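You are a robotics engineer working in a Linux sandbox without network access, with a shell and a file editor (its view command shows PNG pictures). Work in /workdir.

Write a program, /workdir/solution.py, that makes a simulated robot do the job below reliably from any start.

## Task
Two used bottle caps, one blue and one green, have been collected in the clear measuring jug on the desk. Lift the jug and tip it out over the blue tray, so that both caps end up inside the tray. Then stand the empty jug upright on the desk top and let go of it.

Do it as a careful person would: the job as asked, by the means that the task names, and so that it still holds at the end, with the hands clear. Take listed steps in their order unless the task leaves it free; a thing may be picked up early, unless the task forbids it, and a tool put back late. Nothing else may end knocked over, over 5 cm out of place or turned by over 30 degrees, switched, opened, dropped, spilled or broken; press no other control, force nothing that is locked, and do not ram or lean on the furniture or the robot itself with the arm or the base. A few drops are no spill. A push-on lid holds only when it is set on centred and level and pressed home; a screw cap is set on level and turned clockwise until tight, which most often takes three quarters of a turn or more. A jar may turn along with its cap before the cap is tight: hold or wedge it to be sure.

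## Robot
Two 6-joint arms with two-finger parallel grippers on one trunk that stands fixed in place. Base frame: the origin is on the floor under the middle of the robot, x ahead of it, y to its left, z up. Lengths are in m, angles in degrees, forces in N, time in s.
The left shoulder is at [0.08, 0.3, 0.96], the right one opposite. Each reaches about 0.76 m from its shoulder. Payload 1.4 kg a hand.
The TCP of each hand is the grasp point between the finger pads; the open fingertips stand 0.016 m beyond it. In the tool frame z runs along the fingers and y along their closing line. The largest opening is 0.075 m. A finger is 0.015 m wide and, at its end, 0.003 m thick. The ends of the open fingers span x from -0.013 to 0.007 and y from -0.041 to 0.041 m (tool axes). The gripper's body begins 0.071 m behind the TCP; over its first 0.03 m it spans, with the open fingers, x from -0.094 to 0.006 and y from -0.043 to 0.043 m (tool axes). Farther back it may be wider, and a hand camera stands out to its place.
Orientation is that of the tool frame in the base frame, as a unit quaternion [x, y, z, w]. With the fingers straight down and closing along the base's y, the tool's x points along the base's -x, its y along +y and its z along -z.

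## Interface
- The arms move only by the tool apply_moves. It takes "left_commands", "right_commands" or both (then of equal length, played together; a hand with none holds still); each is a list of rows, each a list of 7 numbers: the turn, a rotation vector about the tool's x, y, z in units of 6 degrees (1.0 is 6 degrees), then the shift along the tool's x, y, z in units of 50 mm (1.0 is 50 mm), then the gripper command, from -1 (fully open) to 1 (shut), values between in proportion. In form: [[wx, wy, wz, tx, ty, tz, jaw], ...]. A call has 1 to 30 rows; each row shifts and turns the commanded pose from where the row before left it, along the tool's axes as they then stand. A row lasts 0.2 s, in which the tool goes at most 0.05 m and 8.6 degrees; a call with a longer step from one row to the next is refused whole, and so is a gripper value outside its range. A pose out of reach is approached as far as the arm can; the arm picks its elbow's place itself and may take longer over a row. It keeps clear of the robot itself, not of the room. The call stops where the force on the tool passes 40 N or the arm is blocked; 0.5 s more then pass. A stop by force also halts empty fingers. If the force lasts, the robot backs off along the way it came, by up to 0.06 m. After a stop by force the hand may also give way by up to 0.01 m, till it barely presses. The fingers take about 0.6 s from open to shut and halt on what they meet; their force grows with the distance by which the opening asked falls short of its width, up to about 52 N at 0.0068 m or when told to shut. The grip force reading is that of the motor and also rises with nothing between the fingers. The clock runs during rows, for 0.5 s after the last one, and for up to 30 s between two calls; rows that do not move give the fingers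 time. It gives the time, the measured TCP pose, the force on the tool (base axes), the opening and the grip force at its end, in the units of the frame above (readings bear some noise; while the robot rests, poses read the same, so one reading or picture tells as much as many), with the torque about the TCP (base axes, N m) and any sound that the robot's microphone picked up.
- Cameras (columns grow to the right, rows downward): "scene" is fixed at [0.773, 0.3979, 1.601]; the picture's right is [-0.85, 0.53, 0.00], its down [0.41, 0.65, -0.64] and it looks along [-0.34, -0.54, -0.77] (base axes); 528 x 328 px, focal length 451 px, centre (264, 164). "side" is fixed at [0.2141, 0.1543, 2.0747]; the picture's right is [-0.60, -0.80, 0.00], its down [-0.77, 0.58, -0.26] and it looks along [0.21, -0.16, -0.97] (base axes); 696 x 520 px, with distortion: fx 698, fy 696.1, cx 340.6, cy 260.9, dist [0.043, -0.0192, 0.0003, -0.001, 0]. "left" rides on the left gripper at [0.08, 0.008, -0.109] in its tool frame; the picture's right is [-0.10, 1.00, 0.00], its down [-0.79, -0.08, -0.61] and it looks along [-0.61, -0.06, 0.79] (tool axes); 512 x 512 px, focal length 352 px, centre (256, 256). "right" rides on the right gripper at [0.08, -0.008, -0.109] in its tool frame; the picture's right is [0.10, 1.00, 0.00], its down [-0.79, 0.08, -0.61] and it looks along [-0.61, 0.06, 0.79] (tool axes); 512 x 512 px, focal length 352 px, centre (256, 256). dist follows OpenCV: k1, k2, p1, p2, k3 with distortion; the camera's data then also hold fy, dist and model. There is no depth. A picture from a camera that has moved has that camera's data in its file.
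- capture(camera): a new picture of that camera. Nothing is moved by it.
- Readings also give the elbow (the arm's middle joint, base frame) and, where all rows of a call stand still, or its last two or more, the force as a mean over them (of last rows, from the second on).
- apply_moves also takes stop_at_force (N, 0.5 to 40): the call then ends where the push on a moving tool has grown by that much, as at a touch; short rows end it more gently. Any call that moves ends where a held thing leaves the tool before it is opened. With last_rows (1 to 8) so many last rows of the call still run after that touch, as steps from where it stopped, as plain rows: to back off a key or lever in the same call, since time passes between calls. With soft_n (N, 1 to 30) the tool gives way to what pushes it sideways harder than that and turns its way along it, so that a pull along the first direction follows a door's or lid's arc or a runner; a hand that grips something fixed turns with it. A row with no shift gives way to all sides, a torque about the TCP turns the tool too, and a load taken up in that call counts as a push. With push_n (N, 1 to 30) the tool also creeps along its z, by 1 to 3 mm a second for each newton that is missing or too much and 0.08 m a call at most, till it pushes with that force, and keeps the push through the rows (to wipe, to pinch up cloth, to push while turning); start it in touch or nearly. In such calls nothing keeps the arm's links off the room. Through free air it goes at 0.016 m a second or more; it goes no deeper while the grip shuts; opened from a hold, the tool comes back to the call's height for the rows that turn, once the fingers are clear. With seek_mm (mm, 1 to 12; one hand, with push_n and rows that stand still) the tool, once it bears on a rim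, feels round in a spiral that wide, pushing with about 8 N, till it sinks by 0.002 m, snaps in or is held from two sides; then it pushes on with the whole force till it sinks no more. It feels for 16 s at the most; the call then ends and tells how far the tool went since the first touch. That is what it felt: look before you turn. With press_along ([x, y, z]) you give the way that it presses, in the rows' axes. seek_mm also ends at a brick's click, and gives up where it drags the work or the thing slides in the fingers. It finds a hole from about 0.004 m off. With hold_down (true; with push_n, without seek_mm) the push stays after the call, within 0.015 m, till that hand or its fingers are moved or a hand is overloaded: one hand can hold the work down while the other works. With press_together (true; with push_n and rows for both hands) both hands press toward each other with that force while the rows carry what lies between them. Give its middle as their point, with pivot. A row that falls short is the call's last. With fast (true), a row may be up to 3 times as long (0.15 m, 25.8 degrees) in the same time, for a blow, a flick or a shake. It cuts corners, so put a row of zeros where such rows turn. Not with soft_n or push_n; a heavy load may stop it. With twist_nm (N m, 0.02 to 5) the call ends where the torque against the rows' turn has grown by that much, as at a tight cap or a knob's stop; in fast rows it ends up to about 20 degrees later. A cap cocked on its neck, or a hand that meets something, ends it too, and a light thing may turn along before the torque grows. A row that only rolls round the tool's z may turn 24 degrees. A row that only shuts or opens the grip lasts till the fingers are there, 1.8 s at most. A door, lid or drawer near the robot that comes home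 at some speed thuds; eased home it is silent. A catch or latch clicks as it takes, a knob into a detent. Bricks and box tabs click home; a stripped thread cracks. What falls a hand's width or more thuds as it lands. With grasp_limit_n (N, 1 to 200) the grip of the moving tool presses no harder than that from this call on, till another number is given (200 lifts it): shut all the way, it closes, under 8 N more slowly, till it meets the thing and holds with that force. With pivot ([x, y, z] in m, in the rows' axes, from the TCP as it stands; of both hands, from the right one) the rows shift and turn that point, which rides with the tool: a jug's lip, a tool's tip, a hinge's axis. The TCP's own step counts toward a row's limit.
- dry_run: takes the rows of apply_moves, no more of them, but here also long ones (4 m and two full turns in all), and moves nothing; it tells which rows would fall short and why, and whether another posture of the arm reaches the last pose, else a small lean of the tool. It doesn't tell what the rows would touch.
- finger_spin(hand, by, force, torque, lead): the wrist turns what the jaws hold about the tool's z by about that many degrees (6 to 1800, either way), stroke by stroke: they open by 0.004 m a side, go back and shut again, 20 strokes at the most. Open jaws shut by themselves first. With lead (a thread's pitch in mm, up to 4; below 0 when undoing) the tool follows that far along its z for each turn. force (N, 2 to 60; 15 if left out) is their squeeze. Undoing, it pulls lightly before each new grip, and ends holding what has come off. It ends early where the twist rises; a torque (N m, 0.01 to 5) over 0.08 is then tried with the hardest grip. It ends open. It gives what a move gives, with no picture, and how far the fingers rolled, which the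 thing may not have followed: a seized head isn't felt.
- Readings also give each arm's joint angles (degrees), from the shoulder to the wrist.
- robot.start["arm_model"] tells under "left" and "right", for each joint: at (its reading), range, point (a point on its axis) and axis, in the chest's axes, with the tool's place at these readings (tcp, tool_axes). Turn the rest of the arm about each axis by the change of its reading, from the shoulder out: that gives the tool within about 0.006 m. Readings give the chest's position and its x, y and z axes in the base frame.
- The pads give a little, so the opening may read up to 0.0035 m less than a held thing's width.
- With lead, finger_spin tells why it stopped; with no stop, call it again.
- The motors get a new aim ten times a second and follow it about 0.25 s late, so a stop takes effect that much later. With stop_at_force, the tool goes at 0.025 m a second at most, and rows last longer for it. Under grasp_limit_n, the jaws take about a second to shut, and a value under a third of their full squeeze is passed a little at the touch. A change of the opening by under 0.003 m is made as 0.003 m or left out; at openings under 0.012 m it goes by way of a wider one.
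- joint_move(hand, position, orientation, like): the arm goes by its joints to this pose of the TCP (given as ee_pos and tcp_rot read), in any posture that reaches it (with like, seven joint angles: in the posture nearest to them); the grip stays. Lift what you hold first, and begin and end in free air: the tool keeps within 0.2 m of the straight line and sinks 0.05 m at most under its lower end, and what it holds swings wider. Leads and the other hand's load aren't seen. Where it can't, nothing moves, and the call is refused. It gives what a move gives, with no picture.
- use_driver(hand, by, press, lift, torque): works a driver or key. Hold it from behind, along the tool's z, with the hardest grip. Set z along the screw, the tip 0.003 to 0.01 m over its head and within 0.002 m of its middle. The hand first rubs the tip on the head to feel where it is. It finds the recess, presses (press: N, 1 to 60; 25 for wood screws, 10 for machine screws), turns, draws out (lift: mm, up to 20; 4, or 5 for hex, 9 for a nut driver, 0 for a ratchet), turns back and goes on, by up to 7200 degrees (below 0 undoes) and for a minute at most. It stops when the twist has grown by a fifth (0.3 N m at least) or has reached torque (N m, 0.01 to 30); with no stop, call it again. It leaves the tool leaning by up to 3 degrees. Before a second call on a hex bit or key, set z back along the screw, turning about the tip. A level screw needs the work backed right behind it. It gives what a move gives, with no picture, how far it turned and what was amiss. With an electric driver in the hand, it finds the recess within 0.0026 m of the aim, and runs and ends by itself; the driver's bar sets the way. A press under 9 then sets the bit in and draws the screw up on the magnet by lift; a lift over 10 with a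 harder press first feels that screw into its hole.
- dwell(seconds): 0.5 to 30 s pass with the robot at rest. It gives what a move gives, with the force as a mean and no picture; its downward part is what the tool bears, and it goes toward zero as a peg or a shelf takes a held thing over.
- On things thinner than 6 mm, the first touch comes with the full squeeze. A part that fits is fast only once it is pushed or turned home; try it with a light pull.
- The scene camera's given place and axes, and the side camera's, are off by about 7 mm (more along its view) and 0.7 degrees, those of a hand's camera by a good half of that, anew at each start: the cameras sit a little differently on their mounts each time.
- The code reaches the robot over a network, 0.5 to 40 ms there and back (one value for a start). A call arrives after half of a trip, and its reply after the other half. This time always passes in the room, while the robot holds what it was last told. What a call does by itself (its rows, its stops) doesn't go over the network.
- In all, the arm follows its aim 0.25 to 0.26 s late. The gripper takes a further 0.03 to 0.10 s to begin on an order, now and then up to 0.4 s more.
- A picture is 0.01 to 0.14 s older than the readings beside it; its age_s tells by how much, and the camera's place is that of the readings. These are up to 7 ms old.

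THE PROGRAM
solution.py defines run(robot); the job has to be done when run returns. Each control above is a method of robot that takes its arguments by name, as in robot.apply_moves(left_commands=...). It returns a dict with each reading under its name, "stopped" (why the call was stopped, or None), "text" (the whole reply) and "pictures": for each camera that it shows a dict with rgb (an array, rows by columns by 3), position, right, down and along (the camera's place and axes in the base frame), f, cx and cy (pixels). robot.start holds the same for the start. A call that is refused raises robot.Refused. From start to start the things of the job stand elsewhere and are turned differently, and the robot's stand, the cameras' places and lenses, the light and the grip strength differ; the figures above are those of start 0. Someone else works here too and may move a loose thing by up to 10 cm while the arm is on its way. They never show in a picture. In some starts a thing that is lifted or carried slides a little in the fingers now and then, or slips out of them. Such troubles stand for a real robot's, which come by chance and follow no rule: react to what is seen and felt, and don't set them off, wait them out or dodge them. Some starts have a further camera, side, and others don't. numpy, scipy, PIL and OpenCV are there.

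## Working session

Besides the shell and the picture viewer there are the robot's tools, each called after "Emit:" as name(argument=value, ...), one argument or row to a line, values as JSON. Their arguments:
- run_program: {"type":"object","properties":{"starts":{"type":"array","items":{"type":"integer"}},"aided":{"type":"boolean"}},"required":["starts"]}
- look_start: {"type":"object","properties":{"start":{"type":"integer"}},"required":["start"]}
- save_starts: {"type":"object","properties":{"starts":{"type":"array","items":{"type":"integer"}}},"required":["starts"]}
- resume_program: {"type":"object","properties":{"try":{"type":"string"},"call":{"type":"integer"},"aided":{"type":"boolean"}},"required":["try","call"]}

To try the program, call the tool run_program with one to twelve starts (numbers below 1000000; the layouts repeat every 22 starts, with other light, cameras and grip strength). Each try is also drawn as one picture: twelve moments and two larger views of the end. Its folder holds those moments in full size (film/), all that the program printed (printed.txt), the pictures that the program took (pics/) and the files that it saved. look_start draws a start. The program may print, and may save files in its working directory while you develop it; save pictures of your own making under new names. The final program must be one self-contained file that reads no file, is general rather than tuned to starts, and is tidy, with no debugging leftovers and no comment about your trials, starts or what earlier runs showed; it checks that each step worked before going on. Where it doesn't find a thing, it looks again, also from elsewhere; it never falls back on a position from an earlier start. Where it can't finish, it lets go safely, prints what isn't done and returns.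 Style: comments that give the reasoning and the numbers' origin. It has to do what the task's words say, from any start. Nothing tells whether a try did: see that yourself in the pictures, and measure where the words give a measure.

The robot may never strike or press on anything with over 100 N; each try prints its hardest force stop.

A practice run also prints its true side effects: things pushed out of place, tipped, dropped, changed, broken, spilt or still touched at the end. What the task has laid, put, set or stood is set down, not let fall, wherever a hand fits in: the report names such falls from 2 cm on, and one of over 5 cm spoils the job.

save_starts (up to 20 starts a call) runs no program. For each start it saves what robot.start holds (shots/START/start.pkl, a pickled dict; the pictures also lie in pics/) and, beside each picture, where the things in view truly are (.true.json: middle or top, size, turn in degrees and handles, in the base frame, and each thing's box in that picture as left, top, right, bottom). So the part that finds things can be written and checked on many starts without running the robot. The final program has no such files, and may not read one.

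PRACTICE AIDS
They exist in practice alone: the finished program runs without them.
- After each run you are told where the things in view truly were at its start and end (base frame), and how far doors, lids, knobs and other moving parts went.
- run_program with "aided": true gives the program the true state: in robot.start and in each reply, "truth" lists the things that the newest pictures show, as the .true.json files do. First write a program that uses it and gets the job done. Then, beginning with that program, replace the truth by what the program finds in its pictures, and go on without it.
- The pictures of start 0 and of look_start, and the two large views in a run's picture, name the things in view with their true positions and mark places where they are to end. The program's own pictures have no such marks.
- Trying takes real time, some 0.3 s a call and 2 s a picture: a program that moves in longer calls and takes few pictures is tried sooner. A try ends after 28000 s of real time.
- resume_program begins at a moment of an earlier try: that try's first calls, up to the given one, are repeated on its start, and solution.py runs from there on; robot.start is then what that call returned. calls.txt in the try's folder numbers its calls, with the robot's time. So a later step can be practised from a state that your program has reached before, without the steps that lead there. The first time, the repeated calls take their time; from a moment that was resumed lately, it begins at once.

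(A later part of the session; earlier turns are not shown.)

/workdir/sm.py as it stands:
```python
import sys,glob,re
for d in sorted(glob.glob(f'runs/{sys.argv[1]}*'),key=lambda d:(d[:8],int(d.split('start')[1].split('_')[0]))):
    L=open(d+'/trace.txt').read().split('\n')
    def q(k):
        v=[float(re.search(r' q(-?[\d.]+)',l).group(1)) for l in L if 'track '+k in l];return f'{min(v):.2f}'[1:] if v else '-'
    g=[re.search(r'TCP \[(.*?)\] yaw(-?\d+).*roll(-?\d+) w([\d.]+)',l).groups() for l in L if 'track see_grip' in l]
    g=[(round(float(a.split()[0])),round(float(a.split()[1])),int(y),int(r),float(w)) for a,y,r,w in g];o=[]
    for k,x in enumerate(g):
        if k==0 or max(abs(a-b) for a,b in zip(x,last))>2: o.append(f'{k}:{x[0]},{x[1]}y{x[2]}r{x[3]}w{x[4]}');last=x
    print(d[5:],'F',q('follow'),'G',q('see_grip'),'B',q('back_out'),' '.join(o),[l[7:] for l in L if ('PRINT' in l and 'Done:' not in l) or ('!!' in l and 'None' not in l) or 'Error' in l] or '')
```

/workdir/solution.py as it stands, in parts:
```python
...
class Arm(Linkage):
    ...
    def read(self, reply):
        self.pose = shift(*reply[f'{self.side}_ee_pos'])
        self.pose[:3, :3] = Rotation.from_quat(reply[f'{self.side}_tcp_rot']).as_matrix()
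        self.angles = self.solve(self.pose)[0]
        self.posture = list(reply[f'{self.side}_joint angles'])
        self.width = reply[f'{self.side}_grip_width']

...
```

Emit:
run_program(
  starts=[113,114,115,116,117,118,119,120,121,122,123,288],
)

```text
start 113: the program ran to its end; ended at 76 s after 50 calls; force stops 0; side effects: none; picture: runs/043_start113/film.png
truly, at the start (base frame, m): measuring jug middle [0.771, -0.014, 0.833], turned -90.0 degrees; plastic tray middle [0.489, 0.014, 0.782], turned 96.0 degrees; used bottle cap middle [0.79, -0.02, 0.77], turned -90.0 degrees; used bottle cap middle [0.75, 0.02, 0.771], turned -90.0 degrees; plaster flake middle [0.709, 0.038, 0.761], turned -90.0 degrees
truly, at the end (base frame, m): measuring jug middle [0.795, -0.089, 0.832], turned -89.0 degrees; plastic tray middle [0.489, 0.014, 0.782], turned 96.0 degrees; used bottle cap middle [0.522, 0.099, 0.769], turned -34.0 degrees; used bottle cap middle [0.414, 0.086, 0.769], turned -5.0 degrees
truly, parts that move: hand soap bottle pump slides from 0 (shut) to 13 (open) mm: -0 at the start, -0 to -0 on the way, -0 at the end; green spray bottle trigger turns from 0 (shut) to 20 (open) degrees: -0 at the start, -0 to -0 on the way, -0 at the end
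Done: both caps are in the tray and the empty jug stands on the desk.

start 114: the program ran to its end; ended at 80 s after 49 calls; force stops 0; side effects: none; picture: runs/043_start114/film.png
truly, at the start (base frame, m): measuring jug middle [0.671, -0.014, 0.833], turned -90.0 degrees; plastic tray middle [0.416, 0.079, 0.782], turned -135.0 degrees; used bottle cap middle [0.69, -0.02, 0.77], turned -90.0 degrees; used bottle cap middle [0.65, 0.02, 0.771], turned -90.0 degrees; plaster flake middle [0.609, 0.038, 0.761], turned -90.0 degrees; desk bin pedal middle [0.699, 0.52, 0.789], turned to -0.0 degrees (shut 0.0, open 10.0); pedal bin middle [0.765, 0.52, 0.916], turned -90.0 degrees; kitchen scale middle [0.64, -0.67, 0.919], turned -90.0 degrees
truly, at the end (base frame, m): measuring jug middle [0.693, -0.06, 0.832], turned -90.0 degrees; plastic tray middle [0.416, 0.079, 0.782], turned -135.0 degrees; used bottle cap middle [0.367, 0.138, 0.769], turned -76.0 degrees; used bottle cap middle [0.392, 0.107, 0.769], turned 20.0 degrees; kitchen scale tare button middle [0.554, -0.725, 0.929], slid to -0.0 (shut 0.0, open 0.002); kitchen scale middle [0.64, -0.67, 0.919], turned -90.0 degrees
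truly, parts that move: desk bin pedal turns from 0 (shut) to 10 (open) degrees: -0 at the start, -0 to -0 on the way, -0 at the end; hand soap bottle pump slides from 0 (shut) to 13 (open) mm: -0 at the start, -0 to -0 on the way, -0 at the end; green spray bottle trigger turns from 0 (shut) to 20 (open) degrees: -0 at the start, -0 to -0 on the way, -0 at the end; kitchen scale tare button slides from 0 (shut) to 2 (open) mm: -0 at the start, -0 to -0 on the way, -0 at the end
Done: both caps are in the tray and the empty jug stands on the desk.

start 115: the program ran to its end; ended at 82 s after 52 calls; force stops 0; side effects: none; picture: runs/043_start115/film.png
truly, at the start (base frame, m): measuring jug middle [0.771, -0.014, 0.833], turned -90.0 degrees; plastic tray middle [0.512, -0.054, 0.782], turned -121.0 degrees; used bottle cap middle [0.79, -0.02, 0.77], turned -90.0 degrees; used bottle cap middle [0.75, 0.02, 0.771], turned -90.0 degrees; grey desk top [0.83, 0.45, 0.76], turned -90.0 degrees; plaster flake middle [0.709, 0.038, 0.761], turned -90.0 degrees
truly, at the end (base frame, m): measuring jug middle [0.776, -0.105, 0.832], turned -89.0 degrees; plastic tray middle [0.512, -0.054, 0.782], turned -121.0 degrees; used bottle cap middle [0.508, -0.055, 0.769], turned 95.0 degrees; used bottle cap middle [0.436, -0.032, 0.769], turned -78.0 degrees; grey desk top [0.83, 0.45, 0.76], turned -90.0 degrees
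truly, parts that move: hand soap bottle pump slides from 0 (shut) to 13 (open) mm: -0 at the start, -0 to -0 on the way, -0 at the end; green spray bottle trigger turns from 0 (shut) to 20 (open) degrees: -0 at the start, -0 to -0 on the way, -0 at the end
Done: both caps are in the tray and the empty jug stands on the desk.

start 116: the program ran to its end; ended at 71 s after 50 calls; force stops 0; side effects: none; picture: runs/043_start116/film.png
truly, at the start (base frame, m): measuring jug middle [0.721, -0.014, 0.833], turned -90.0 degrees; plastic tray middle [0.458, 0.065, 0.782], turned 94.0 degrees; used bottle cap middle [0.74, -0.02, 0.77], turned -90.0 degrees; used bottle cap middle [0.7, 0.02, 0.771], turned -90.0 degrees; grey desk top [0.78, 0.45, 0.76], turned -90.0 degrees; plaster flake middle [0.659, 0.038, 0.761], turned -90.0 degrees; desk bin pedal middle [0.749, 0.52, 0.789], turned to -0.0 degrees (shut 0.0, open 10.0)
truly, at the end (base frame, m): measuring jug middle [0.775, -0.081, 0.832], turned -90.0 degrees; plastic tray middle [0.458, 0.065, 0.782], turned 94.0 degrees; used bottle cap middle [0.524, 0.143, 0.769], turned 8.0 degrees; used bottle cap middle [0.444, 0.107, 0.769], turned -120.0 degrees; grey desk top [0.78, 0.45, 0.76], turned -90.0 degrees; kitchen scale tare button middle [0.604, -0.725, 0.929], slid to -0.0 (shut 0.0, open 0.002)
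truly, parts that move: desk bin pedal turns from 0 (shut) to 10 (open) degrees: -0 at the start, -0 to -0 on the way, -0 at the end; hand soap bottle pump slides from 0 (shut) to 13 (open) mm: -0 at the start, -0 to -0 on the way, -0 at the end; green spray bottle trigger turns from 0 (shut) to 20 (open) degrees: -0 at the start, -0 to -0 on the way, -0 at the end; kitchen scale tare button slides from 0 (shut) to 2 (open) mm: -0 at the start, -0 to -0 on the way, -0 at the end
Done: both caps are in the tray and the empty jug stands on the desk.

start 117: the program ran to its end; ended at 74 s after 51 calls; force stops 0; side effects: none; picture: runs/043_start117/film.png
truly, at the start (base frame, m): measuring jug middle [0.721, 0.036, 0.833], turned -90.0 degrees; plastic tray middle [0.443, 0.114, 0.782], turned -77.0 degrees; used bottle cap middle [0.74, 0.03, 0.77], turned -90.0 degrees; used bottle cap middle [0.7, 0.07, 0.771], turned -90.0 degrees; plaster flake middle [0.659, 0.088, 0.761], turned -90.0 degrees; kitchen scale middle [0.69, -0.62, 0.919], turned -90.0 degrees
truly, at the end (base frame, m): measuring jug middle [0.764, -0.046, 0.832], turned -89.0 degrees; plastic tray middle [0.443, 0.114, 0.782], turned -77.0 degrees; used bottle cap middle [0.415, 0.144, 0.769], turned -86.0 degrees; used bottle cap middle [0.391, 0.077, 0.769], turned -37.0 degrees; kitchen scale tare button middle [0.604, -0.675, 0.929], slid to -0.0 (shut 0.0, open 0.002); kitchen scale middle [0.69, -0.62, 0.919], turned -90.0 degrees
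truly, parts that move: hand soap bottle pump slides from 0 (shut) to 13 (open) mm: -0 at the start, -0 to -0 on the way, -0 at the end; kitchen scale tare button slides from 0 (shut) to 2 (open) mm: -0 at the start, -0 to -0 on the way, -0 at the end
Done: both caps are in the tray and the empty jug stands on the desk.

start 118: the program ran to its end; ended at 79 s after 49 calls; force stops 0; side effects: none; picture: runs/043_start118/film.png
truly, at the start (base frame, m): measuring jug middle [0.499, -0.52, 0.833], turned -135.0 degrees; plastic tray middle [0.395, -0.308, 0.782], turned 60.0 degrees; used bottle cap middle [0.509, -0.537, 0.77], turned -135.0 degrees; used bottle cap middle [0.509, -0.481, 0.771], turned -135.0 degrees; grey desk top [0.87, -0.233, 0.76], turned -135.0 degrees; plaster flake middle [0.493, -0.439, 0.761], turned -135.0 degrees; plaster flake middle [0.566, -0.548, 0.761], turned 96.0 degrees
truly, at the end (base frame, m): measuring jug middle [0.603, -0.518, 0.832], turned -135.0 degrees; plastic tray middle [0.395, -0.308, 0.782], turned 60.0 degrees; used bottle cap middle [0.509, -0.271, 0.778], turned 153.0 degrees; used bottle cap middle [0.36, -0.344, 0.769], turned -13.0 degrees; grey desk top [0.87, -0.233, 0.76], turned -135.0 degrees; plaster flake middle [0.485, -0.502, 0.76], turned -58.0 degrees; plaster flake middle [0.493, -0.439, 0.761], turned -135.0 degrees; plaster flake middle [0.566, -0.548, 0.761], turned 96.0 degrees
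truly, parts that move: hand soap bottle pump slides from 0 (shut) to 13 (open) mm: -0 at the start, -0 to -0 on the way, -0 at the end; right desk drawer slides from 0 (shut) to 310 (open) mm: 0 at the start, 0 to 0 on the way, 0 at the end
Done: both caps are in the tray and the empty jug stands on the desk.

start 119: the program ran to its end; ended at 130 s after 84 calls; force stops 0; side effects: none; picture: runs/043_start119/film.png
truly, at the start (base frame, m): measuring jug middle [0.671, 0.036, 0.833], turned -90.0 degrees; plastic tray middle [0.408, -0.096, 0.782], turned 174.0 degrees; used bottle cap middle [0.69, 0.03, 0.77], turned -90.0 degrees; used bottle cap middle [0.65, 0.07, 0.771], turned -90.0 degrees; grey desk top [0.73, 0.5, 0.76], turned -90.0 degrees; plaster flake middle [0.609, 0.088, 0.761], turned -90.0 degrees; kitchen scale middle [0.64, -0.62, 0.919], turned -90.0 degrees; desk bin pedal middle [0.699, 0.57, 0.789], turned to -0.0 degrees (shut 0.0, open 10.0); plaster flake middle [0.737, 0.063, 0.761], turned 141.0 degrees
truly, at the end (base frame, m): measuring jug middle [0.733, -0.064, 0.832], turned -84.0 degrees; plastic tray middle [0.408, -0.096, 0.782], turned 174.0 degrees; used bottle cap middle [0.452, -0.034, 0.769], turned -58.0 degrees; used bottle cap middle [0.315, -0.02, 0.769], turned 168.0 degrees; grey desk top [0.73, 0.5, 0.76], turned -90.0 degrees; kitchen scale tare button middle [0.554, -0.675, 0.929], slid to -0.0 (shut 0.0, open 0.002); kitchen scale middle [0.64, -0.62, 0.919], turned -90.0 degrees
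truly, parts that move: desk bin pedal turns from 0 (shut) to 10 (open) degrees: -0 at the start, -0 to -0 on the way, -0 at the end; hand soap bottle pump slides from 0 (shut) to 13 (open) mm: -0 at the start, -0 to -0 on the way, -0 at the end; kitchen scale tare button slides from 0 (shut) to 2 (open) mm: -0 at the start, -0 to -0 on the way, -0 at the end
Setback: the jug no longer sits square in the fingers.
Done: both caps are in the tray and the empty jug stands on the desk.

start 120: the program ran to its end; ended at 72 s after 50 calls; force stops 0; side effects: none; picture: runs/043_start120/film.png
truly, at the start (base frame, m): measuring jug middle [0.671, 0.036, 0.833], turned -90.0 degrees; plastic tray middle [0.397, 0.14, 0.782], turned 82.0 degrees; used bottle cap middle [0.69, 0.03, 0.77], turned -90.0 degrees; used bottle cap middle [0.65, 0.07, 0.771], turned -90.0 degrees; grey desk top [0.73, 0.5, 0.76], turned -90.0 degrees; plaster flake middle [0.609, 0.088, 0.761], turned -90.0 degrees; plaster flake middle [0.682, 0.103, 0.761], turned 64.0 degrees; desk bin pedal middle [0.699, 0.57, 0.789], turned to -0.0 degrees (shut 0.0, open 10.0); plaster flake middle [0.737, 0.063, 0.761], turned 141.0 degrees
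truly, at the end (base frame, m): measuring jug middle [0.706, -0.033, 0.832], turned -89.0 degrees; plastic tray middle [0.397, 0.14, 0.782], turned 82.0 degrees; used bottle cap middle [0.412, 0.188, 0.769], turned -7.0 degrees; used bottle cap middle [0.326, 0.199, 0.769], turned -119.0 degrees; grey desk top [0.73, 0.5, 0.76], turned -90.0 degrees; kitchen scale tare button middle [0.554, -0.675, 0.929], slid to -0.0 (shut 0.0, open 0.002); kitchen scale middle [0.64, -0.62, 0.919], turned -90.0 degrees
truly, parts that move: desk bin pedal turns from 0 (shut) to 10 (open) degrees: -0 at the start, -0 to -0 on the way, -0 at the end; hand soap bottle pump slides from 0 (shut) to 13 (open) mm: -0 at the start, -0 to -0 on the way, -0 at the end; kitchen scale tare button slides from 0 (shut) to 2 (open) mm: -0 at the start, -0 to -0 on the way, -0 at the end
Done: both caps are in the tray and the empty jug stands on the desk.

start 121: the program ran to its end; ended at 72 s after 50 calls; force stops 0; side effects: none; picture: runs/043_start121/film.png
truly, at the start (base frame, m): measuring jug middle [0.721, -0.014, 0.833], turned -90.0 degrees; plastic tray middle [0.456, 0.071, 0.782], turned 180.0 degrees; used bottle cap middle [0.74, -0.02, 0.77], turned -90.0 degrees; used bottle cap middle [0.7, 0.02, 0.771], turned -90.0 degrees; plaster flake middle [0.659, 0.038, 0.761], turned -90.0 degrees; desk bin pedal middle [0.749, 0.52, 0.789], turned to -0.0 degrees (shut 0.0, open 10.0); plaster flake middle [0.698, -0.012, 0.76], turned -13.0 degrees
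truly, at the end (base frame, m): measuring jug middle [0.725, -0.082, 0.832], turned -89.0 degrees; plastic tray middle [0.456, 0.071, 0.782], turned 180.0 degrees; used bottle cap middle [0.372, 0.143, 0.769], turned -15.0 degrees; used bottle cap middle [0.362, 0.095, 0.769], turned -9.0 degrees; kitchen scale tare button middle [0.604, -0.725, 0.929], slid to -0.0 (shut 0.0, open 0.002)
truly, parts that move: desk bin pedal turns from 0 (shut) to 10 (open) degrees: -0 at the start, -0 to -0 on the way, -0 at the end; hand soap bottle pump slides from 0 (shut) to 13 (open) mm: -0 at the start, -0 to -0 on the way, -0 at the end; green spray bottle trigger turns from 0 (shut) to 20 (open) degrees: -0 at the start, -0 to -0 on the way, -0 at the end; kitchen scale tare button slides from 0 (shut) to 2 (open) mm: -0 at the start, -0 to -0 on the way, -0 at the end
Done: both caps are in the tray and the empty jug stands on the desk.

start 122: the program ran to its end; ended at 77 s after 50 calls; force stops 0; side effects: none; picture: runs/043_start122/film.png
truly, at the start (base frame, m): measuring jug middle [0.721, -0.014, 0.833], turned -90.0 degrees; plastic tray middle [0.478, 0.034, 0.782], turned 118.0 degrees; used bottle cap middle [0.74, -0.02, 0.77], turned -90.0 degrees; used bottle cap middle [0.7, 0.02, 0.771], turned -90.0 degrees; grey desk top [0.78, 0.45, 0.76], turned -90.0 degrees; plaster flake middle [0.659, 0.038, 0.761], turned -90.0 degrees; desk bin pedal middle [0.749, 0.52, 0.789], turned to -0.0 degrees (shut 0.0, open 10.0)
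truly, at the end (base frame, m): measuring jug middle [0.763, -0.09, 0.832], turned -86.0 degrees; plastic tray middle [0.478, 0.034, 0.782], turned 118.0 degrees; used bottle cap middle [0.512, 0.061, 0.769], turned -153.0 degrees; used bottle cap middle [0.425, 0.008, 0.769], turned -40.0 degrees; grey desk top [0.78, 0.45, 0.76], turned -90.0 degrees; kitchen scale tare button middle [0.604, -0.725, 0.929], slid to -0.0 (shut 0.0, open 0.002)
truly, parts that move: desk bin pedal turns from 0 (shut) to 10 (open) degrees: -0 at the start, -0 to -0 on the way, -0 at the end; hand soap bottle pump slides from 0 (shut) to 13 (open) mm: -0 at the start, -0 to -0 on the way, -0 at the end; kitchen scale tare button slides from 0 (shut) to 2 (open) mm: -0 at the start, -0 to -0 on the way, -0 at the end
Done: both caps are in the tray and the empty jug stands on the desk.

start 123: the program ran to its end; ended at 79 s after 53 calls; force stops 0; side effects: none; picture: runs/043_start123/film.png
truly, at the start (base frame, m): measuring jug middle [0.671, -0.014, 0.833], turned -90.0 degrees; plastic tray middle [0.453, 0.001, 0.782], turned -84.0 degrees; used bottle cap middle [0.69, -0.02, 0.77], turned -90.0 degrees; used bottle cap middle [0.65, 0.02, 0.771], turned -90.0 degrees; grey desk top [0.73, 0.45, 0.76], turned -90.0 degrees; plaster flake middle [0.609, 0.038, 0.761], turned -90.0 degrees; desk bin pedal middle [0.699, 0.52, 0.789], turned to -0.0 degrees (shut 0.0, open 10.0); plaster flake middle [0.648, -0.012, 0.76], turned -13.0 degrees; pedal bin middle [0.765, 0.52, 0.916], turned -90.0 degrees
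truly, at the end (base frame, m): measuring jug middle [0.731, -0.079, 0.832], turned -90.0 degrees; plastic tray middle [0.453, 0.001, 0.782], turned -84.0 degrees; used bottle cap middle [0.369, 0.095, 0.778], turned 96.0 degrees; used bottle cap middle [0.431, 0.006, 0.769], turned 60.0 degrees; grey desk top [0.73, 0.45, 0.76], turned -90.0 degrees; kitchen scale tare button middle [0.554, -0.725, 0.929], slid to -0.0 (shut 0.0, open 0.002); kitchen scale middle [0.64, -0.67, 0.919], turned -90.0 degrees
truly, parts that move: desk bin pedal turns from 0 (shut) to 10 (open) degrees: -0 at the start, -0 to -0 on the way, -0 at the end; hand soap bottle pump slides from 0 (shut) to 13 (open) mm: -0 at the start, -0 to -0 on the way, -0 at the end; green spray bottle trigger turns from 0 (shut) to 20 (open) degrees: -0 at the start, -0 to -0 on the way, -0 at the end; kitchen scale tare button slides from 0 (shut) to 2 (open) mm: -0 at the start, -0 to -0 on the way, -0 at the end
Done: both caps are in the tray and the empty jug stands on the desk.

start 288: the program ran to its end; ended at 78 s after 49 calls; force stops 0; side effects: none; picture: runs/043_start288/film.png
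truly, at the start (base frame, m): measuring jug middle [0.721, 0.036, 0.833], turned -90.0 degrees; plastic tray middle [0.482, -0.022, 0.782], turned 77.0 degrees; used bottle cap middle [0.74, 0.03, 0.77], turned -90.0 degrees; used bottle cap middle [0.7, 0.07, 0.771], turned -90.0 degrees; grey desk top [0.78, 0.5, 0.76], turned -90.0 degrees; plaster flake middle [0.659, 0.088, 0.761], turned -90.0 degrees; plaster flake middle [0.698, 0.038, 0.76], turned -13.0 degrees; kitchen scale middle [0.69, -0.62, 0.919], turned -90.0 degrees
truly, at the end (base frame, m): measuring jug middle [0.763, -0.033, 0.832], turned -92.0 degrees; plastic tray middle [0.482, -0.022, 0.782], turned 77.0 degrees; used bottle cap middle [0.478, 0.021, 0.769], turned -42.0 degrees; used bottle cap middle [0.427, 0.038, 0.769], turned 26.0 degrees; grey desk top [0.78, 0.5, 0.76], turned -90.0 degrees; kitchen scale tare button middle [0.604, -0.675, 0.929], slid to -0.0 (shut 0.0, open 0.002); kitchen scale middle [0.69, -0.62, 0.919], turned -90.0 degrees
truly, parts that move: hand soap bottle pump slides from 0 (shut) to 13 (open) mm: -0 at the start, -0 to -0 on the way, -0 at the end; kitchen scale tare button slides from 0 (shut) to 2 (open) mm: -0 at the start, -0 to -0 on the way, -0 at the end
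Done: both caps are in the tray and the empty jug stands on the desk.
```

```bash
cd /workdir && python3 sm.py 043 | cut -c1-330
```

```text
043_start113 F .64 G .69 B .60 0:74,-2y81r100w12.2 3:75,-3y78r98w11.5 
043_start114 F .66 G .62 B .62 0:74,-2y81r100w12.3 3:74,-2y78r98w11.7 4:74,-4y73r95w10.6 
043_start115 F .55 G .57 B .67 0:74,-4y81r99w11.9 2:75,-4y78r96w11.0 5:74,-4y73r93w10.1 
043_start116 F .64 G .69 B .69 0:73,-2y83r100w12.2 
043_start117 F .61 G .64 B .69 0:73,-4y81r98w11.8 
043_start118 F .61 G .59 B .61 0:74,-2y81r100w12.6 
043_start119 F .68 G .64 B .62 0:73,-3y82r100w12.2 1:83,-5y76r124w13.9 5:72,-2y83r99w12.1 7:74,-5y77r97w11.6 8:73,-3y80r97w11.6 ['PRINT Setback: the jug no longer sits square in the fingers.']
043_start120 F .68 G .75 B .66 0:74,-3y81r101w12.4 
043_start121 F .62 G .70 B .72 0:73,-2y82r100w12.4 
043_start122 F .64 G .72 B .72 0:73,-4y82r100w12.3 4:74,-4y77r97w11.4 
043_start123 F .71 G .67 B .56 0:74,-4y81r100w12.1 3:76,-4y76r97w11.4 5:74,-5y72r94w10.4 
043_start288 F .60 G .58 B .41 0:73,-3y81r100w12.2 6:72,-9y76r100w12.2 
```

```bash
cd /workdir && cat mkf.sh && ./mkf.sh final && wc solution.py && python3 -c "import ast;ast.parse(open('solution.py').read())" && sed -n 1,420p solution.py
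```

```text
#!/bin/bash
cat p1_geo.py p2_arm.py p3_vis.py p4_job.py > lib.py
if [ "$1" = final ]; then cp lib.py solution.py; else cat lib.py dev.py $1 > solution.py; fi
python3 -m py_compile solution.py
 1111  7531 57374 solution.py
"""Tip two bottle caps out of a clear measuring jug into a blue tray, then stand the jug on the desk.

The fixed cameras find the tray and the caps by colour. The jug is nearly invisible, so a wire model
of it is fitted to the faint edges in the hand camera's pictures, again and again as the hand comes
nearer. The fingers take the handle's top bar from the side, one above and one below it: the jug
then hangs on the lower finger as on a hook, and pouring is a plain roll of the wrist. It is carried
at the angle at which it hangs by itself. The hand camera watches how it sits in the fingers, and
after a large slide it is set down and taken anew.

Lengths are in metres and angles in degrees. A pose is a 4 x 4 matrix in the base frame.
"""
import cv2
import numpy as np
from scipy.spatial.transform import Rotation

DESK_Z = 0.76                               # measured height of the desk top
TRAY_SIZE = np.array([0.270, 0.228])        # measured over the rim
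TRAY_RIM_Z = DESK_Z + 0.045
CAP_RADIUS, CAP_HEIGHT = 0.015, 0.012

# The jug, as measured in close pictures. Its frame stands in the middle of its foot, with x toward
# the handle and z up. The handle is a top bar, a bend and an upright that ends free.
JUG_HEIGHT, FOOT_RADIUS, RIM_RADIUS, WALL = 0.145, 0.0503, 0.060, 0.002
SPOUT_REACH = 0.0725
BAR_Z, BEND_RADIUS = 0.1353, 0.0183
UPRIGHT_X, UPRIGHT_END_Z = (0.0936, 0.0962), 0.0408     # x at the lower end and at the bend
BAR_THICK, BAR_WIDE = 0.0095, 0.0208
TICK_Z = (0.0215, 0.0376, 0.0534, 0.0684, 0.0826, 0.0968, 0.1102, 0.1228)   # the red scale
TICK_FROM, TICK_TO = -109.7, (-99.8, -92.3)             # bearing from the handle; short, long ticks
BAR_MIDDLE = np.array([0.073, 0.0, BAR_Z])
BEND_CENTRE = np.array([UPRIGHT_X[1] - BEND_RADIUS, 0.0, BAR_Z - BEND_RADIUS])


class Setback(Exception):
    """A step did not work. The hand lets go safely and the job goes on from a fresh look."""


class NotSeen(Setback):
    """A thing was looked for from all sides and not found."""


# ---------------------------------------------------------------------------------------- geometry

def unit(v):
    return v / np.maximum(np.linalg.norm(v, axis=-1, keepdims=True), 1e-9)


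def shift(x=0.0, y=0.0, z=0.0):
    pose = np.eye(4)
    pose[:3, 3] = x, y, z
    return pose


def turn(axis, degrees):
    pose = np.eye(4)
    pose[:3, :3] = cv2.Rodrigues(np.radians(degrees) * np.eye(3)['xyz'.index(axis)])[0]
    return pose


def pointing(heading, pitch, roll):
    """A tool whose fingers point along the heading and dip below the level by pitch."""
    return turn('z', heading) @ turn('y', 90 + pitch) @ turn('z', roll)


def bearing(v):
    return np.degrees(np.arctan2(v[1], v[0]))


def carried(poses, points):
    """Points given in a pose's own frame, in the base frame; for one pose or a stack of them."""
    return points @ np.swapaxes(poses[..., :3, :3], -1, -2) + poses[..., None, :3, 3]


def nudged(poses, moves, pivot):
    """Poses turned about a pivot by moves[..., 3:] (rotation vectors), then shifted by moves[..., :3]."""
    change = np.tile(np.eye(4), moves.shape[:-1] + (1, 1))
    change[..., :3, :3] = Rotation.from_rotvec(moves[..., 3:]).as_matrix()
    change[..., :3, 3] = pivot - change[..., :3, :3] @ pivot + moves[..., :3]
    return change @ poses


def between(a, b):
    """The turn (rotation vector in degrees) and the shift from pose a to pose b, in a's axes."""
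    step = np.linalg.inv(a) @ b
    return np.degrees(Rotation.from_matrix(step[:3, :3]).as_rotvec()), step[:3, 3]


def steps(a, b, metres, degrees):
    """Evenly spaced poses from a (left out) to b, no farther apart than the given limits."""
    spin, move = between(a, b)
    count = int(np.ceil(max(np.linalg.norm(move) / metres, np.linalg.norm(spin) / degrees, 1)))
    return [a @ nudged(np.eye(4), np.r_[move, np.radians(spin)] * k / count, np.zeros(3))
            for k in range(1, count + 1)]


def swung(degrees, pivot):
    """The jug tipped toward its spout about a point, in its own frame."""
    return shift(*pivot) @ turn('y', -degrees) @ shift(*-pivot)


def lean(pose):
    return np.degrees(np.arccos(min(1.0, pose[2, 2])))


# --------------------------------------------------------------------------------------------- arms

OPEN, SHUT = 0.075, 0.0                     # openings of the gripper
JOINTS = [0, 1, 3, 4, 5, 6]                 # of the seven angles that are read, the third is fixed
# Friction holds each joint this far behind its aim, on the side it came from (measured by moving
# the joints to and fro). At the fingertips that makes up to 15 mm, far more than the handle allows.
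PLAY = np.array([0.2, 0.87, 0.42, 0.48, 0.3, 0.3])


class Linkage:
    """Closed-form kinematics of one arm: a swivel, three pitch joints in a plane, a yaw and a roll."""

    def __init__(self, start, side):
        model = start['arm_model'][side]
        chest = shift(*start['chest position'])
        chest[:3, :3] = np.array(start['chest axes']).T
        points = carried(chest, np.array(model['point'])[JOINTS])
        axes = np.array(model['axis'])[JOINTS] @ chest[:3, :3].T
        tool = shift(*model['tcp'])
        tool[:3, :3] = np.array(model['tool_axes']).T
        tool = chest @ tool
        wrist = points[5] + axes[5] * ((points[4] - points[5]) @ axes[5])
        self.shoulder = np.r_[points[0][:2], points[1][2]]
        self.offset = np.linalg.norm(points[1] - self.shoulder)
        self.links = np.linalg.norm(np.diff([points[1], points[2], points[3], wrist], axis=0), axis=1)
        self.hand = tool[:3, :3].T @ (tool[:3, 3] - wrist)
        # The model gives each range about the joint's own reading; carry it over to these angles.
        angles = self.solve(tool)[0]
        across = turn('z', angles[0])[:3, 1]
        senses = [[0, 0, 1], across, across, across, np.cross(tool[:3, 2], across), tool[:3, 2]]
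        signs = np.sign((axes * np.array(senses)).sum(1))
        room = np.array(model['range'])[JOINTS] - np.array(model['at'])[JOINTS, None]
        self.low, self.high = np.sort(angles[:, None] + signs[:, None] * room).T
        self.low[2] = max(self.low[2], 2.0)                         # the elbow stays on its own side

    def solve(self, pose):
        """The joint angles for a tool pose, and how much farther the arm could stretch."""
        wrist = pose[:3, 3] - pose[:3, :3] @ self.hand - self.shoulder
        swivel = bearing(wrist)
        out, across = turn('z', swivel)[:3, :2].T
        fingers = pose[:3, 2]
        dip = np.arctan2(-fingers[2], fingers @ out)
        yaw = np.arcsin(np.clip(fingers @ across, -1, 1))
        under = -out * np.sin(dip) - [0, 0, np.cos(dip)]
        roll = np.arctan2(-pose[:3, 1] @ under, pose[:3, 0] @ under)
        upper, fore, last = self.links
        ahead, above = wrist @ out - self.offset - last * np.cos(dip), wrist[2] + last * np.sin(dip)
        span = np.hypot(ahead, above)
        bend = np.arccos(np.clip((span ** 2 - upper ** 2 - fore ** 2) / (2 * upper * fore), -1, 1))
        lift = -np.arctan2(above, ahead) - np.arctan2(fore * np.sin(bend), upper + fore * np.cos(bend))
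        return np.r_[swivel, np.degrees([lift, bend, dip - lift - bend, yaw, roll])], upper + fore - span

    def tool(self, angles):
        dips = np.cumsum(angles[1:4])
        ahead = self.offset + np.cos(np.radians(dips)) @ self.links
        above = -np.sin(np.radians(dips)) @ self.links
        return (shift(*self.shoulder) @ turn('z', angles[0]) @ shift(ahead, 0, above) @ turn('y', dips[2])
                @ pointing(angles[4], 0, angles[5]) @ shift(*self.hand))

    def within(self, angles, spare):
        return np.clip(angles, self.low + spare, self.high - spare)

    def reach(self, pose):
        """Joint angles within their ranges. Where one falls short, the tool's turn gives way, not its place."""
        bent = self.tool(self.within(self.solve(pose)[0], 1))
        bent[:3, 3] = pose[:3, 3]
        return self.within(self.solve(bent)[0], 1)

    def margin(self, *poses):
        """Degrees to the nearest joint limit over these poses; 10 mm of spare reach count as 3."""
        return min(min(*(angles - self.low), *(self.high - angles), 300 * spare)
                   for angles, spare in map(self.solve, poses))


class Arm(Linkage):
    """Moves one arm so that it arrives where it is asked to, in spite of its soft joints."""

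    def __init__(self, robot, side):
        super().__init__(robot.start, side)
        self.robot, self.side = robot, side
        self.read(robot.start)
        self.opening = OPEN
        self.aim = self.angles              # what the motors have been told
        self.sag = np.zeros(6)              # the steady part of their error, such as a load causes
        self.mount_votes = np.zeros(len(MOUNT_OFFSETS))

    def read(self, reply):
        self.pose = shift(*reply[f'{self.side}_ee_pos'])
        self.pose[:3, :3] = Rotation.from_quat(reply[f'{self.side}_tcp_rot']).as_matrix()
        self.angles = self.solve(self.pose)[0]
        self.posture = list(reply[f'{self.side}_joint angles'])
        self.width = reply[f'{self.side}_grip_width']

    def send(self, aims):
        """Take the motors' aim through these joint angles, with a row or more for each."""
        # Aims stay inside the joint ranges: beyond them the robot would alter its command unsaid.
        aims = [self.aim] + [self.within(aim, 0.5) for aim in aims]
        # Rows are split in joint space, to stay under their limits of 0.05 m and 8.6 degrees.
        told = [self.tool(self.aim)]
        for a, b in zip(aims, aims[1:]):
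            count = len(steps(self.tool(a), self.tool(b), 0.04, 7.5))
            for angles in np.linspace(a, b, count + 1)[1:]:
                told += steps(told[-1], self.tool(angles), 0.048, 8.4)
        jaw = 1 - 2 * self.opening / OPEN
        for first in range(0, len(told) - 1, 30):
            poses = told[first:first + 31]
            rows = [np.r_[spin / 6, move / 0.05, jaw].round(9).tolist()
                    for spin, move in map(between, poses, poses[1:])]
            reply = self.robot.apply_moves(**{f'{self.side}_commands': rows})
            self.read(reply)
            self.aim = self.solve(poses[-1])[0]
            if reply['stopped']:
                self.after_stop(reply['stopped'])

    def after_stop(self, reason):
        """A stop drops the robot's command and rows only tell steps, so the command is named anew."""
        # A loaded arm trails by up to 4 cm, which may be reported as a block, and then sinks 1.5 cm more.
        arrived = 'blocked' in reason and np.linalg.norm(between(self.tool(self.aim), self.pose)[1]) < 0.06
        aim = self.aim if arrived else self.within(self.angles + self.sag, 0.5)
        self.aim, pose = self.angles, self.tool(aim)
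        self.read(self.robot.joint_move(hand=self.side, position=pose[:3, 3].tolist(), like=self.posture,
                                        orientation=Rotation.from_matrix(pose[:3, :3]).as_quat().tolist()))
        self.aim = aim
        if not arrived:
            raise Setback(f"a move {reason.split(';')[0]}")

    def move(self, *goals, step=0.03, degrees=7.0, free=True):
        """Go through the goals, by step and degrees a row. Each joint's aim leads by its play.

        In free air what is left of the error teaches the sag; against the desk it must not.
        """
        way = []
        for a, b in zip((self.pose,) + goals, goals):
            *passed, last = steps(a, b, step, degrees)
            way += [pose for pose in passed if self.margin(pose) > 0] + [last]
        aims, angles = [], self.angles
        lead = np.clip(self.aim - angles - self.sag, -PLAY, PLAY)
        for pose in way:
            before, angles = angles, self.reach(pose)
            lead = np.clip(lead + 10 * (angles - before), -PLAY, PLAY)
            aims.append(angles + lead + self.sag)
        self.send(aims)
        if free:
            # An error beyond the play is certainly sag; one within it may be chance, so take half.
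            error = self.aim - self.angles - self.sag
            stuck = np.clip(error, -PLAY, PLAY)
            self.sag = self.sag + error - stuck + 0.5 * (stuck - lead)

    def grip(self, opening):
        self.opening = opening
        self.wait(0.6)

    def wait(self, seconds):
        self.send([self.aim] * round(seconds / 0.2))

    def look(self):
        """A picture of the hand's camera, with its place corrected by where the fingers show in it."""
        view = View(self.robot.capture(camera=self.side)['pictures'][self.side])
        if self.opening == OPEN:
            self.mount_votes += mount_votes(view, self.pose, self.width)
        if self.mount_votes.any():
            view.position += MOUNT_OFFSETS[self.mount_votes.argmax()] @ view.axes
        return view


# ----------------------------------------------------------------------------------------- pictures

class View:
    """A picture, freed of its lens's distortion, with its camera's geometry."""

    def __init__(self, picture):
        self.rgb = np.asarray(picture['rgb'], np.float32)
        self.size = np.array(self.rgb.shape[1::-1])
        self.position = np.array(picture['position'], float)
        self.axes = Rotation.from_matrix([picture[k] for k in ('right', 'down', 'along')]).as_matrix()
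        self.focal = picture['f']
        self.lens = np.array([[self.focal, 0, picture['cx'] - 0.5],     # pixel middles are whole numbers
                              [0, picture.get('fy', self.focal), picture['cy'] - 0.5], [0, 0, 1]])
        if 'dist' in picture:
            source = cv2.initUndistortRectifyMap(self.lens, np.array(picture['dist'], float), None, self.lens,
                                                 self.rgb.shape[1::-1], cv2.CV_32FC1)
            self.rgb = cv2.remap(self.rgb, *source, cv2.INTER_CUBIC, borderMode=cv2.BORDER_REPLICATE).clip(0)

    def project(self, points, poses=np.eye(4)):
        """The pixels of points, which are given in a pose's frame; for one pose or a stack of them."""
        camera = (self.lens @ self.axes @ shift(*-self.position)[:3] @ poses).astype(np.float32)
        rays = camera[..., :3] @ points.reshape(-1, 3).T.astype(np.float32) + camera[..., 3:]
        pixels = rays[..., :2, :] / np.maximum(rays[..., 2:, :], 1e-3)
        return np.swapaxes(pixels, -1, -2).reshape(poses.shape[:-2] + points.shape[:-1] + (2,))

    def shows(self, pixels, border=2):
        return ((pixels > border) & (pixels < self.size - 1 - border)).all(-1)

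    def plan(self, height):
        """The picture laid onto the level PLAN at that height, and where it covers it.

        Colours are shares of the picture's own grey, which takes out exposure and colour cast.
        """
        pixels = self.project(np.dstack([PLAN, np.full(PLAN.shape[:2], height)]))
        seen = self.shows(pixels)
        brightness = self.rgb.mean(2)
        grey = np.median(self.rgb[brightness >= np.median(brightness)], axis=0) + 1
        colours = cv2.remap(self.rgb, np.ascontiguousarray(pixels), None, cv2.INTER_LINEAR) / grey
        return (colours * seen[..., None]).astype(np.float32), seen


def sample(maps, channel, pixels, smooth=True):
    """A stack of maps read between its pixels or, which is quicker, at the nearest ones."""
    rows, columns = maps.shape[1:]
    x = np.clip(pixels[..., 0], 0, columns - 1.001)
    y = np.clip(pixels[..., 1], 0, rows - 1.001)
    i, j = (np.floor(x), np.floor(y)) if smooth else (np.rint(x), np.rint(y))
    at = (j * columns + i).astype(int) + channel * rows * columns
    if not smooth:
        return maps.take(at)
    upper, lower = (maps.take(k) * (1 - x + i) + maps.take(k + 1) * (x - i) for k in (at, at + columns))
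    return upper + (lower - upper) * (y - j)


# The camera sits some millimetres off its stated place. These are the offsets tried, in its own
# axes, and the outline of a fingertip as it sees it (tool axes, y from the pad's face outward).
MOUNT_OFFSETS = np.mgrid[-11:11.1:0.5, -11:11.1:0.5, -16:16.1].reshape(3, -1).T / 1000
FINGERTIP = np.array([[6, 6, -4], [6, 2.4, 16], [6, 0.2, 16], [-4, 0.2, 16], [-17.5, 0.2, 1]]) / 1000


def mount_votes(view, tool, width):
    """For each offset, how well the black fingertips then lie on dark-to-bright edges."""
    down, right = np.gradient(cv2.GaussianBlur(np.log(view.rgb.mean(2) + 10), (0, 0), 1))
    offsets = (MOUNT_OFFSETS @ view.axes)[:, None]
    votes = 0
    for side in (-1, 1):
        corners = carried(tool, (FINGERTIP + [0, width / 2, 0]) * [1, side, 1])
        for a, b, count in zip(corners, corners[1:], (12, 2, 6, 6)):
            dx, dy = side * unit(view.project(b) - view.project(a))
            edge = np.tanh((down * dx - right * dy) / 0.15)
            points = a + np.outer((np.arange(count) + 0.5) / count, b - a)
            votes = votes + sample(edge[None], 0, view.project(points - offsets)).sum(1)
    return votes


# ----------------------------------------------------------------- tray, caps and desk, by colour

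CELL = 0.003                                # about one pixel of the fixed cameras on the desk
PLAN = np.moveaxis(np.mgrid[0:1.1:CELL, -0.9:0.9:CELL], 0, -1)      # all that the arms can reach


def tones(colours):
    """Red, green and blue as logarithms, so that their differences do not change in a shadow."""
    return np.moveaxis(np.log(colours + 0.1), -1, 0)


def disc(radius):
    span = np.arange(-np.ceil(radius / CELL), np.ceil(radius / CELL) + 1) * CELL
    return np.clip((radius - np.hypot(*np.meshgrid(span, span))) / CELL + 0.5, 0, 1).astype(np.float32)


def weighted(values, kernel):
    kernel = (kernel / np.abs(kernel).sum()).astype(np.float32)
    return cv2.filter2D(values.astype(np.float32), -1, kernel, borderType=cv2.BORDER_CONSTANT)


def peak(values):
    return np.unravel_index(values.argmax(), values.shape)


def distance_from(xy):
    return np.linalg.norm(PLAN - xy, axis=-1)


def outside_tray(tray, xy):
    """How far points lie outside the tray's rim; below zero inside it."""
    return (np.abs((xy - tray[:2, 3]) @ tray[:2, :2]) - TRAY_SIZE / 2).max(-1)


def find_tray(views):
    """The pose of a rectangle of the tray's size that is blue inside and not blue around, or None."""
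    votes = voters = 0
    for view in views:
        colours, seen = view.plan(TRAY_RIM_Z)
        red, _, blue = tones(colours)
        is_blue = blue - red > 0.45         # the tray has about 1, grey things 0
        # Black and white things may be the robot in front of the tray, so they have no vote.
        votes_here = seen & (is_blue | ((colours.mean(2) > 0.37) & (colours.mean(2) < 1.5)))
        votes = votes + np.where(is_blue, 1, -1) * votes_here
        voters = voters + votes_here
    votes = (votes / np.maximum(voters, 1))[::2, ::2]
    patch = np.moveaxis(np.mgrid[-36:37, -36:37], 0, -1) * 2 * CELL
    best, tray = 0.3, None                  # a tray in full view scores 0.9, a half hidden one 0.4
    for heading in range(0, 180, 3):
        outside = outside_tray(turn('z', heading), patch)
        inner = np.clip(0.5 - outside / (2 * CELL), 0, 1)
        fit = weighted(votes, inner - 0.5 * (1 - inner) * (outside < 0.03))
        if fit.max() > best:
            best, tray = fit.max(), shift(*PLAN[::2, ::2][peak(fit)], DESK_Z) @ turn('z', heading)
    return tray


def spots_in(tint, ignore=0):
    """How much more of a tint a cap-sized spot has than its eight neighbours, but for the strongest few."""
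    middle = weighted(tint, disc(0.8 * CAP_RADIUS))
    around = [np.round(2 * CAP_RADIUS / CELL * turn('z', a)[:2, 0]).astype(int) for a in range(0, 360, 45)]
    ring = np.sort([np.roll(middle, offset, (0, 1)) for offset in around], axis=0)[-1 - ignore]
    return np.maximum(middle - np.maximum(ring, 0), 0)


def cap_spots(view, floor_z):
    """Two maps: how much bluer, and how much greener, a cap-sized spot is than its surroundings."""
    colours, seen = view.plan(floor_z + CAP_HEIGHT + WALL)
    red, green, blue = tones(colours)
    # One neighbour may be the cap's mirror image in the jug's wall.
    return [spots_in(tint, ignore=1) * seen for tint in (blue - (red + green) / 2, green - np.maximum(red, blue))]


def find_caps(view, tray):
    """The middle between a blue and a green cap that lie together outside the tray, or None."""
    blue, green = cap_spots(view, DESK_Z)
```

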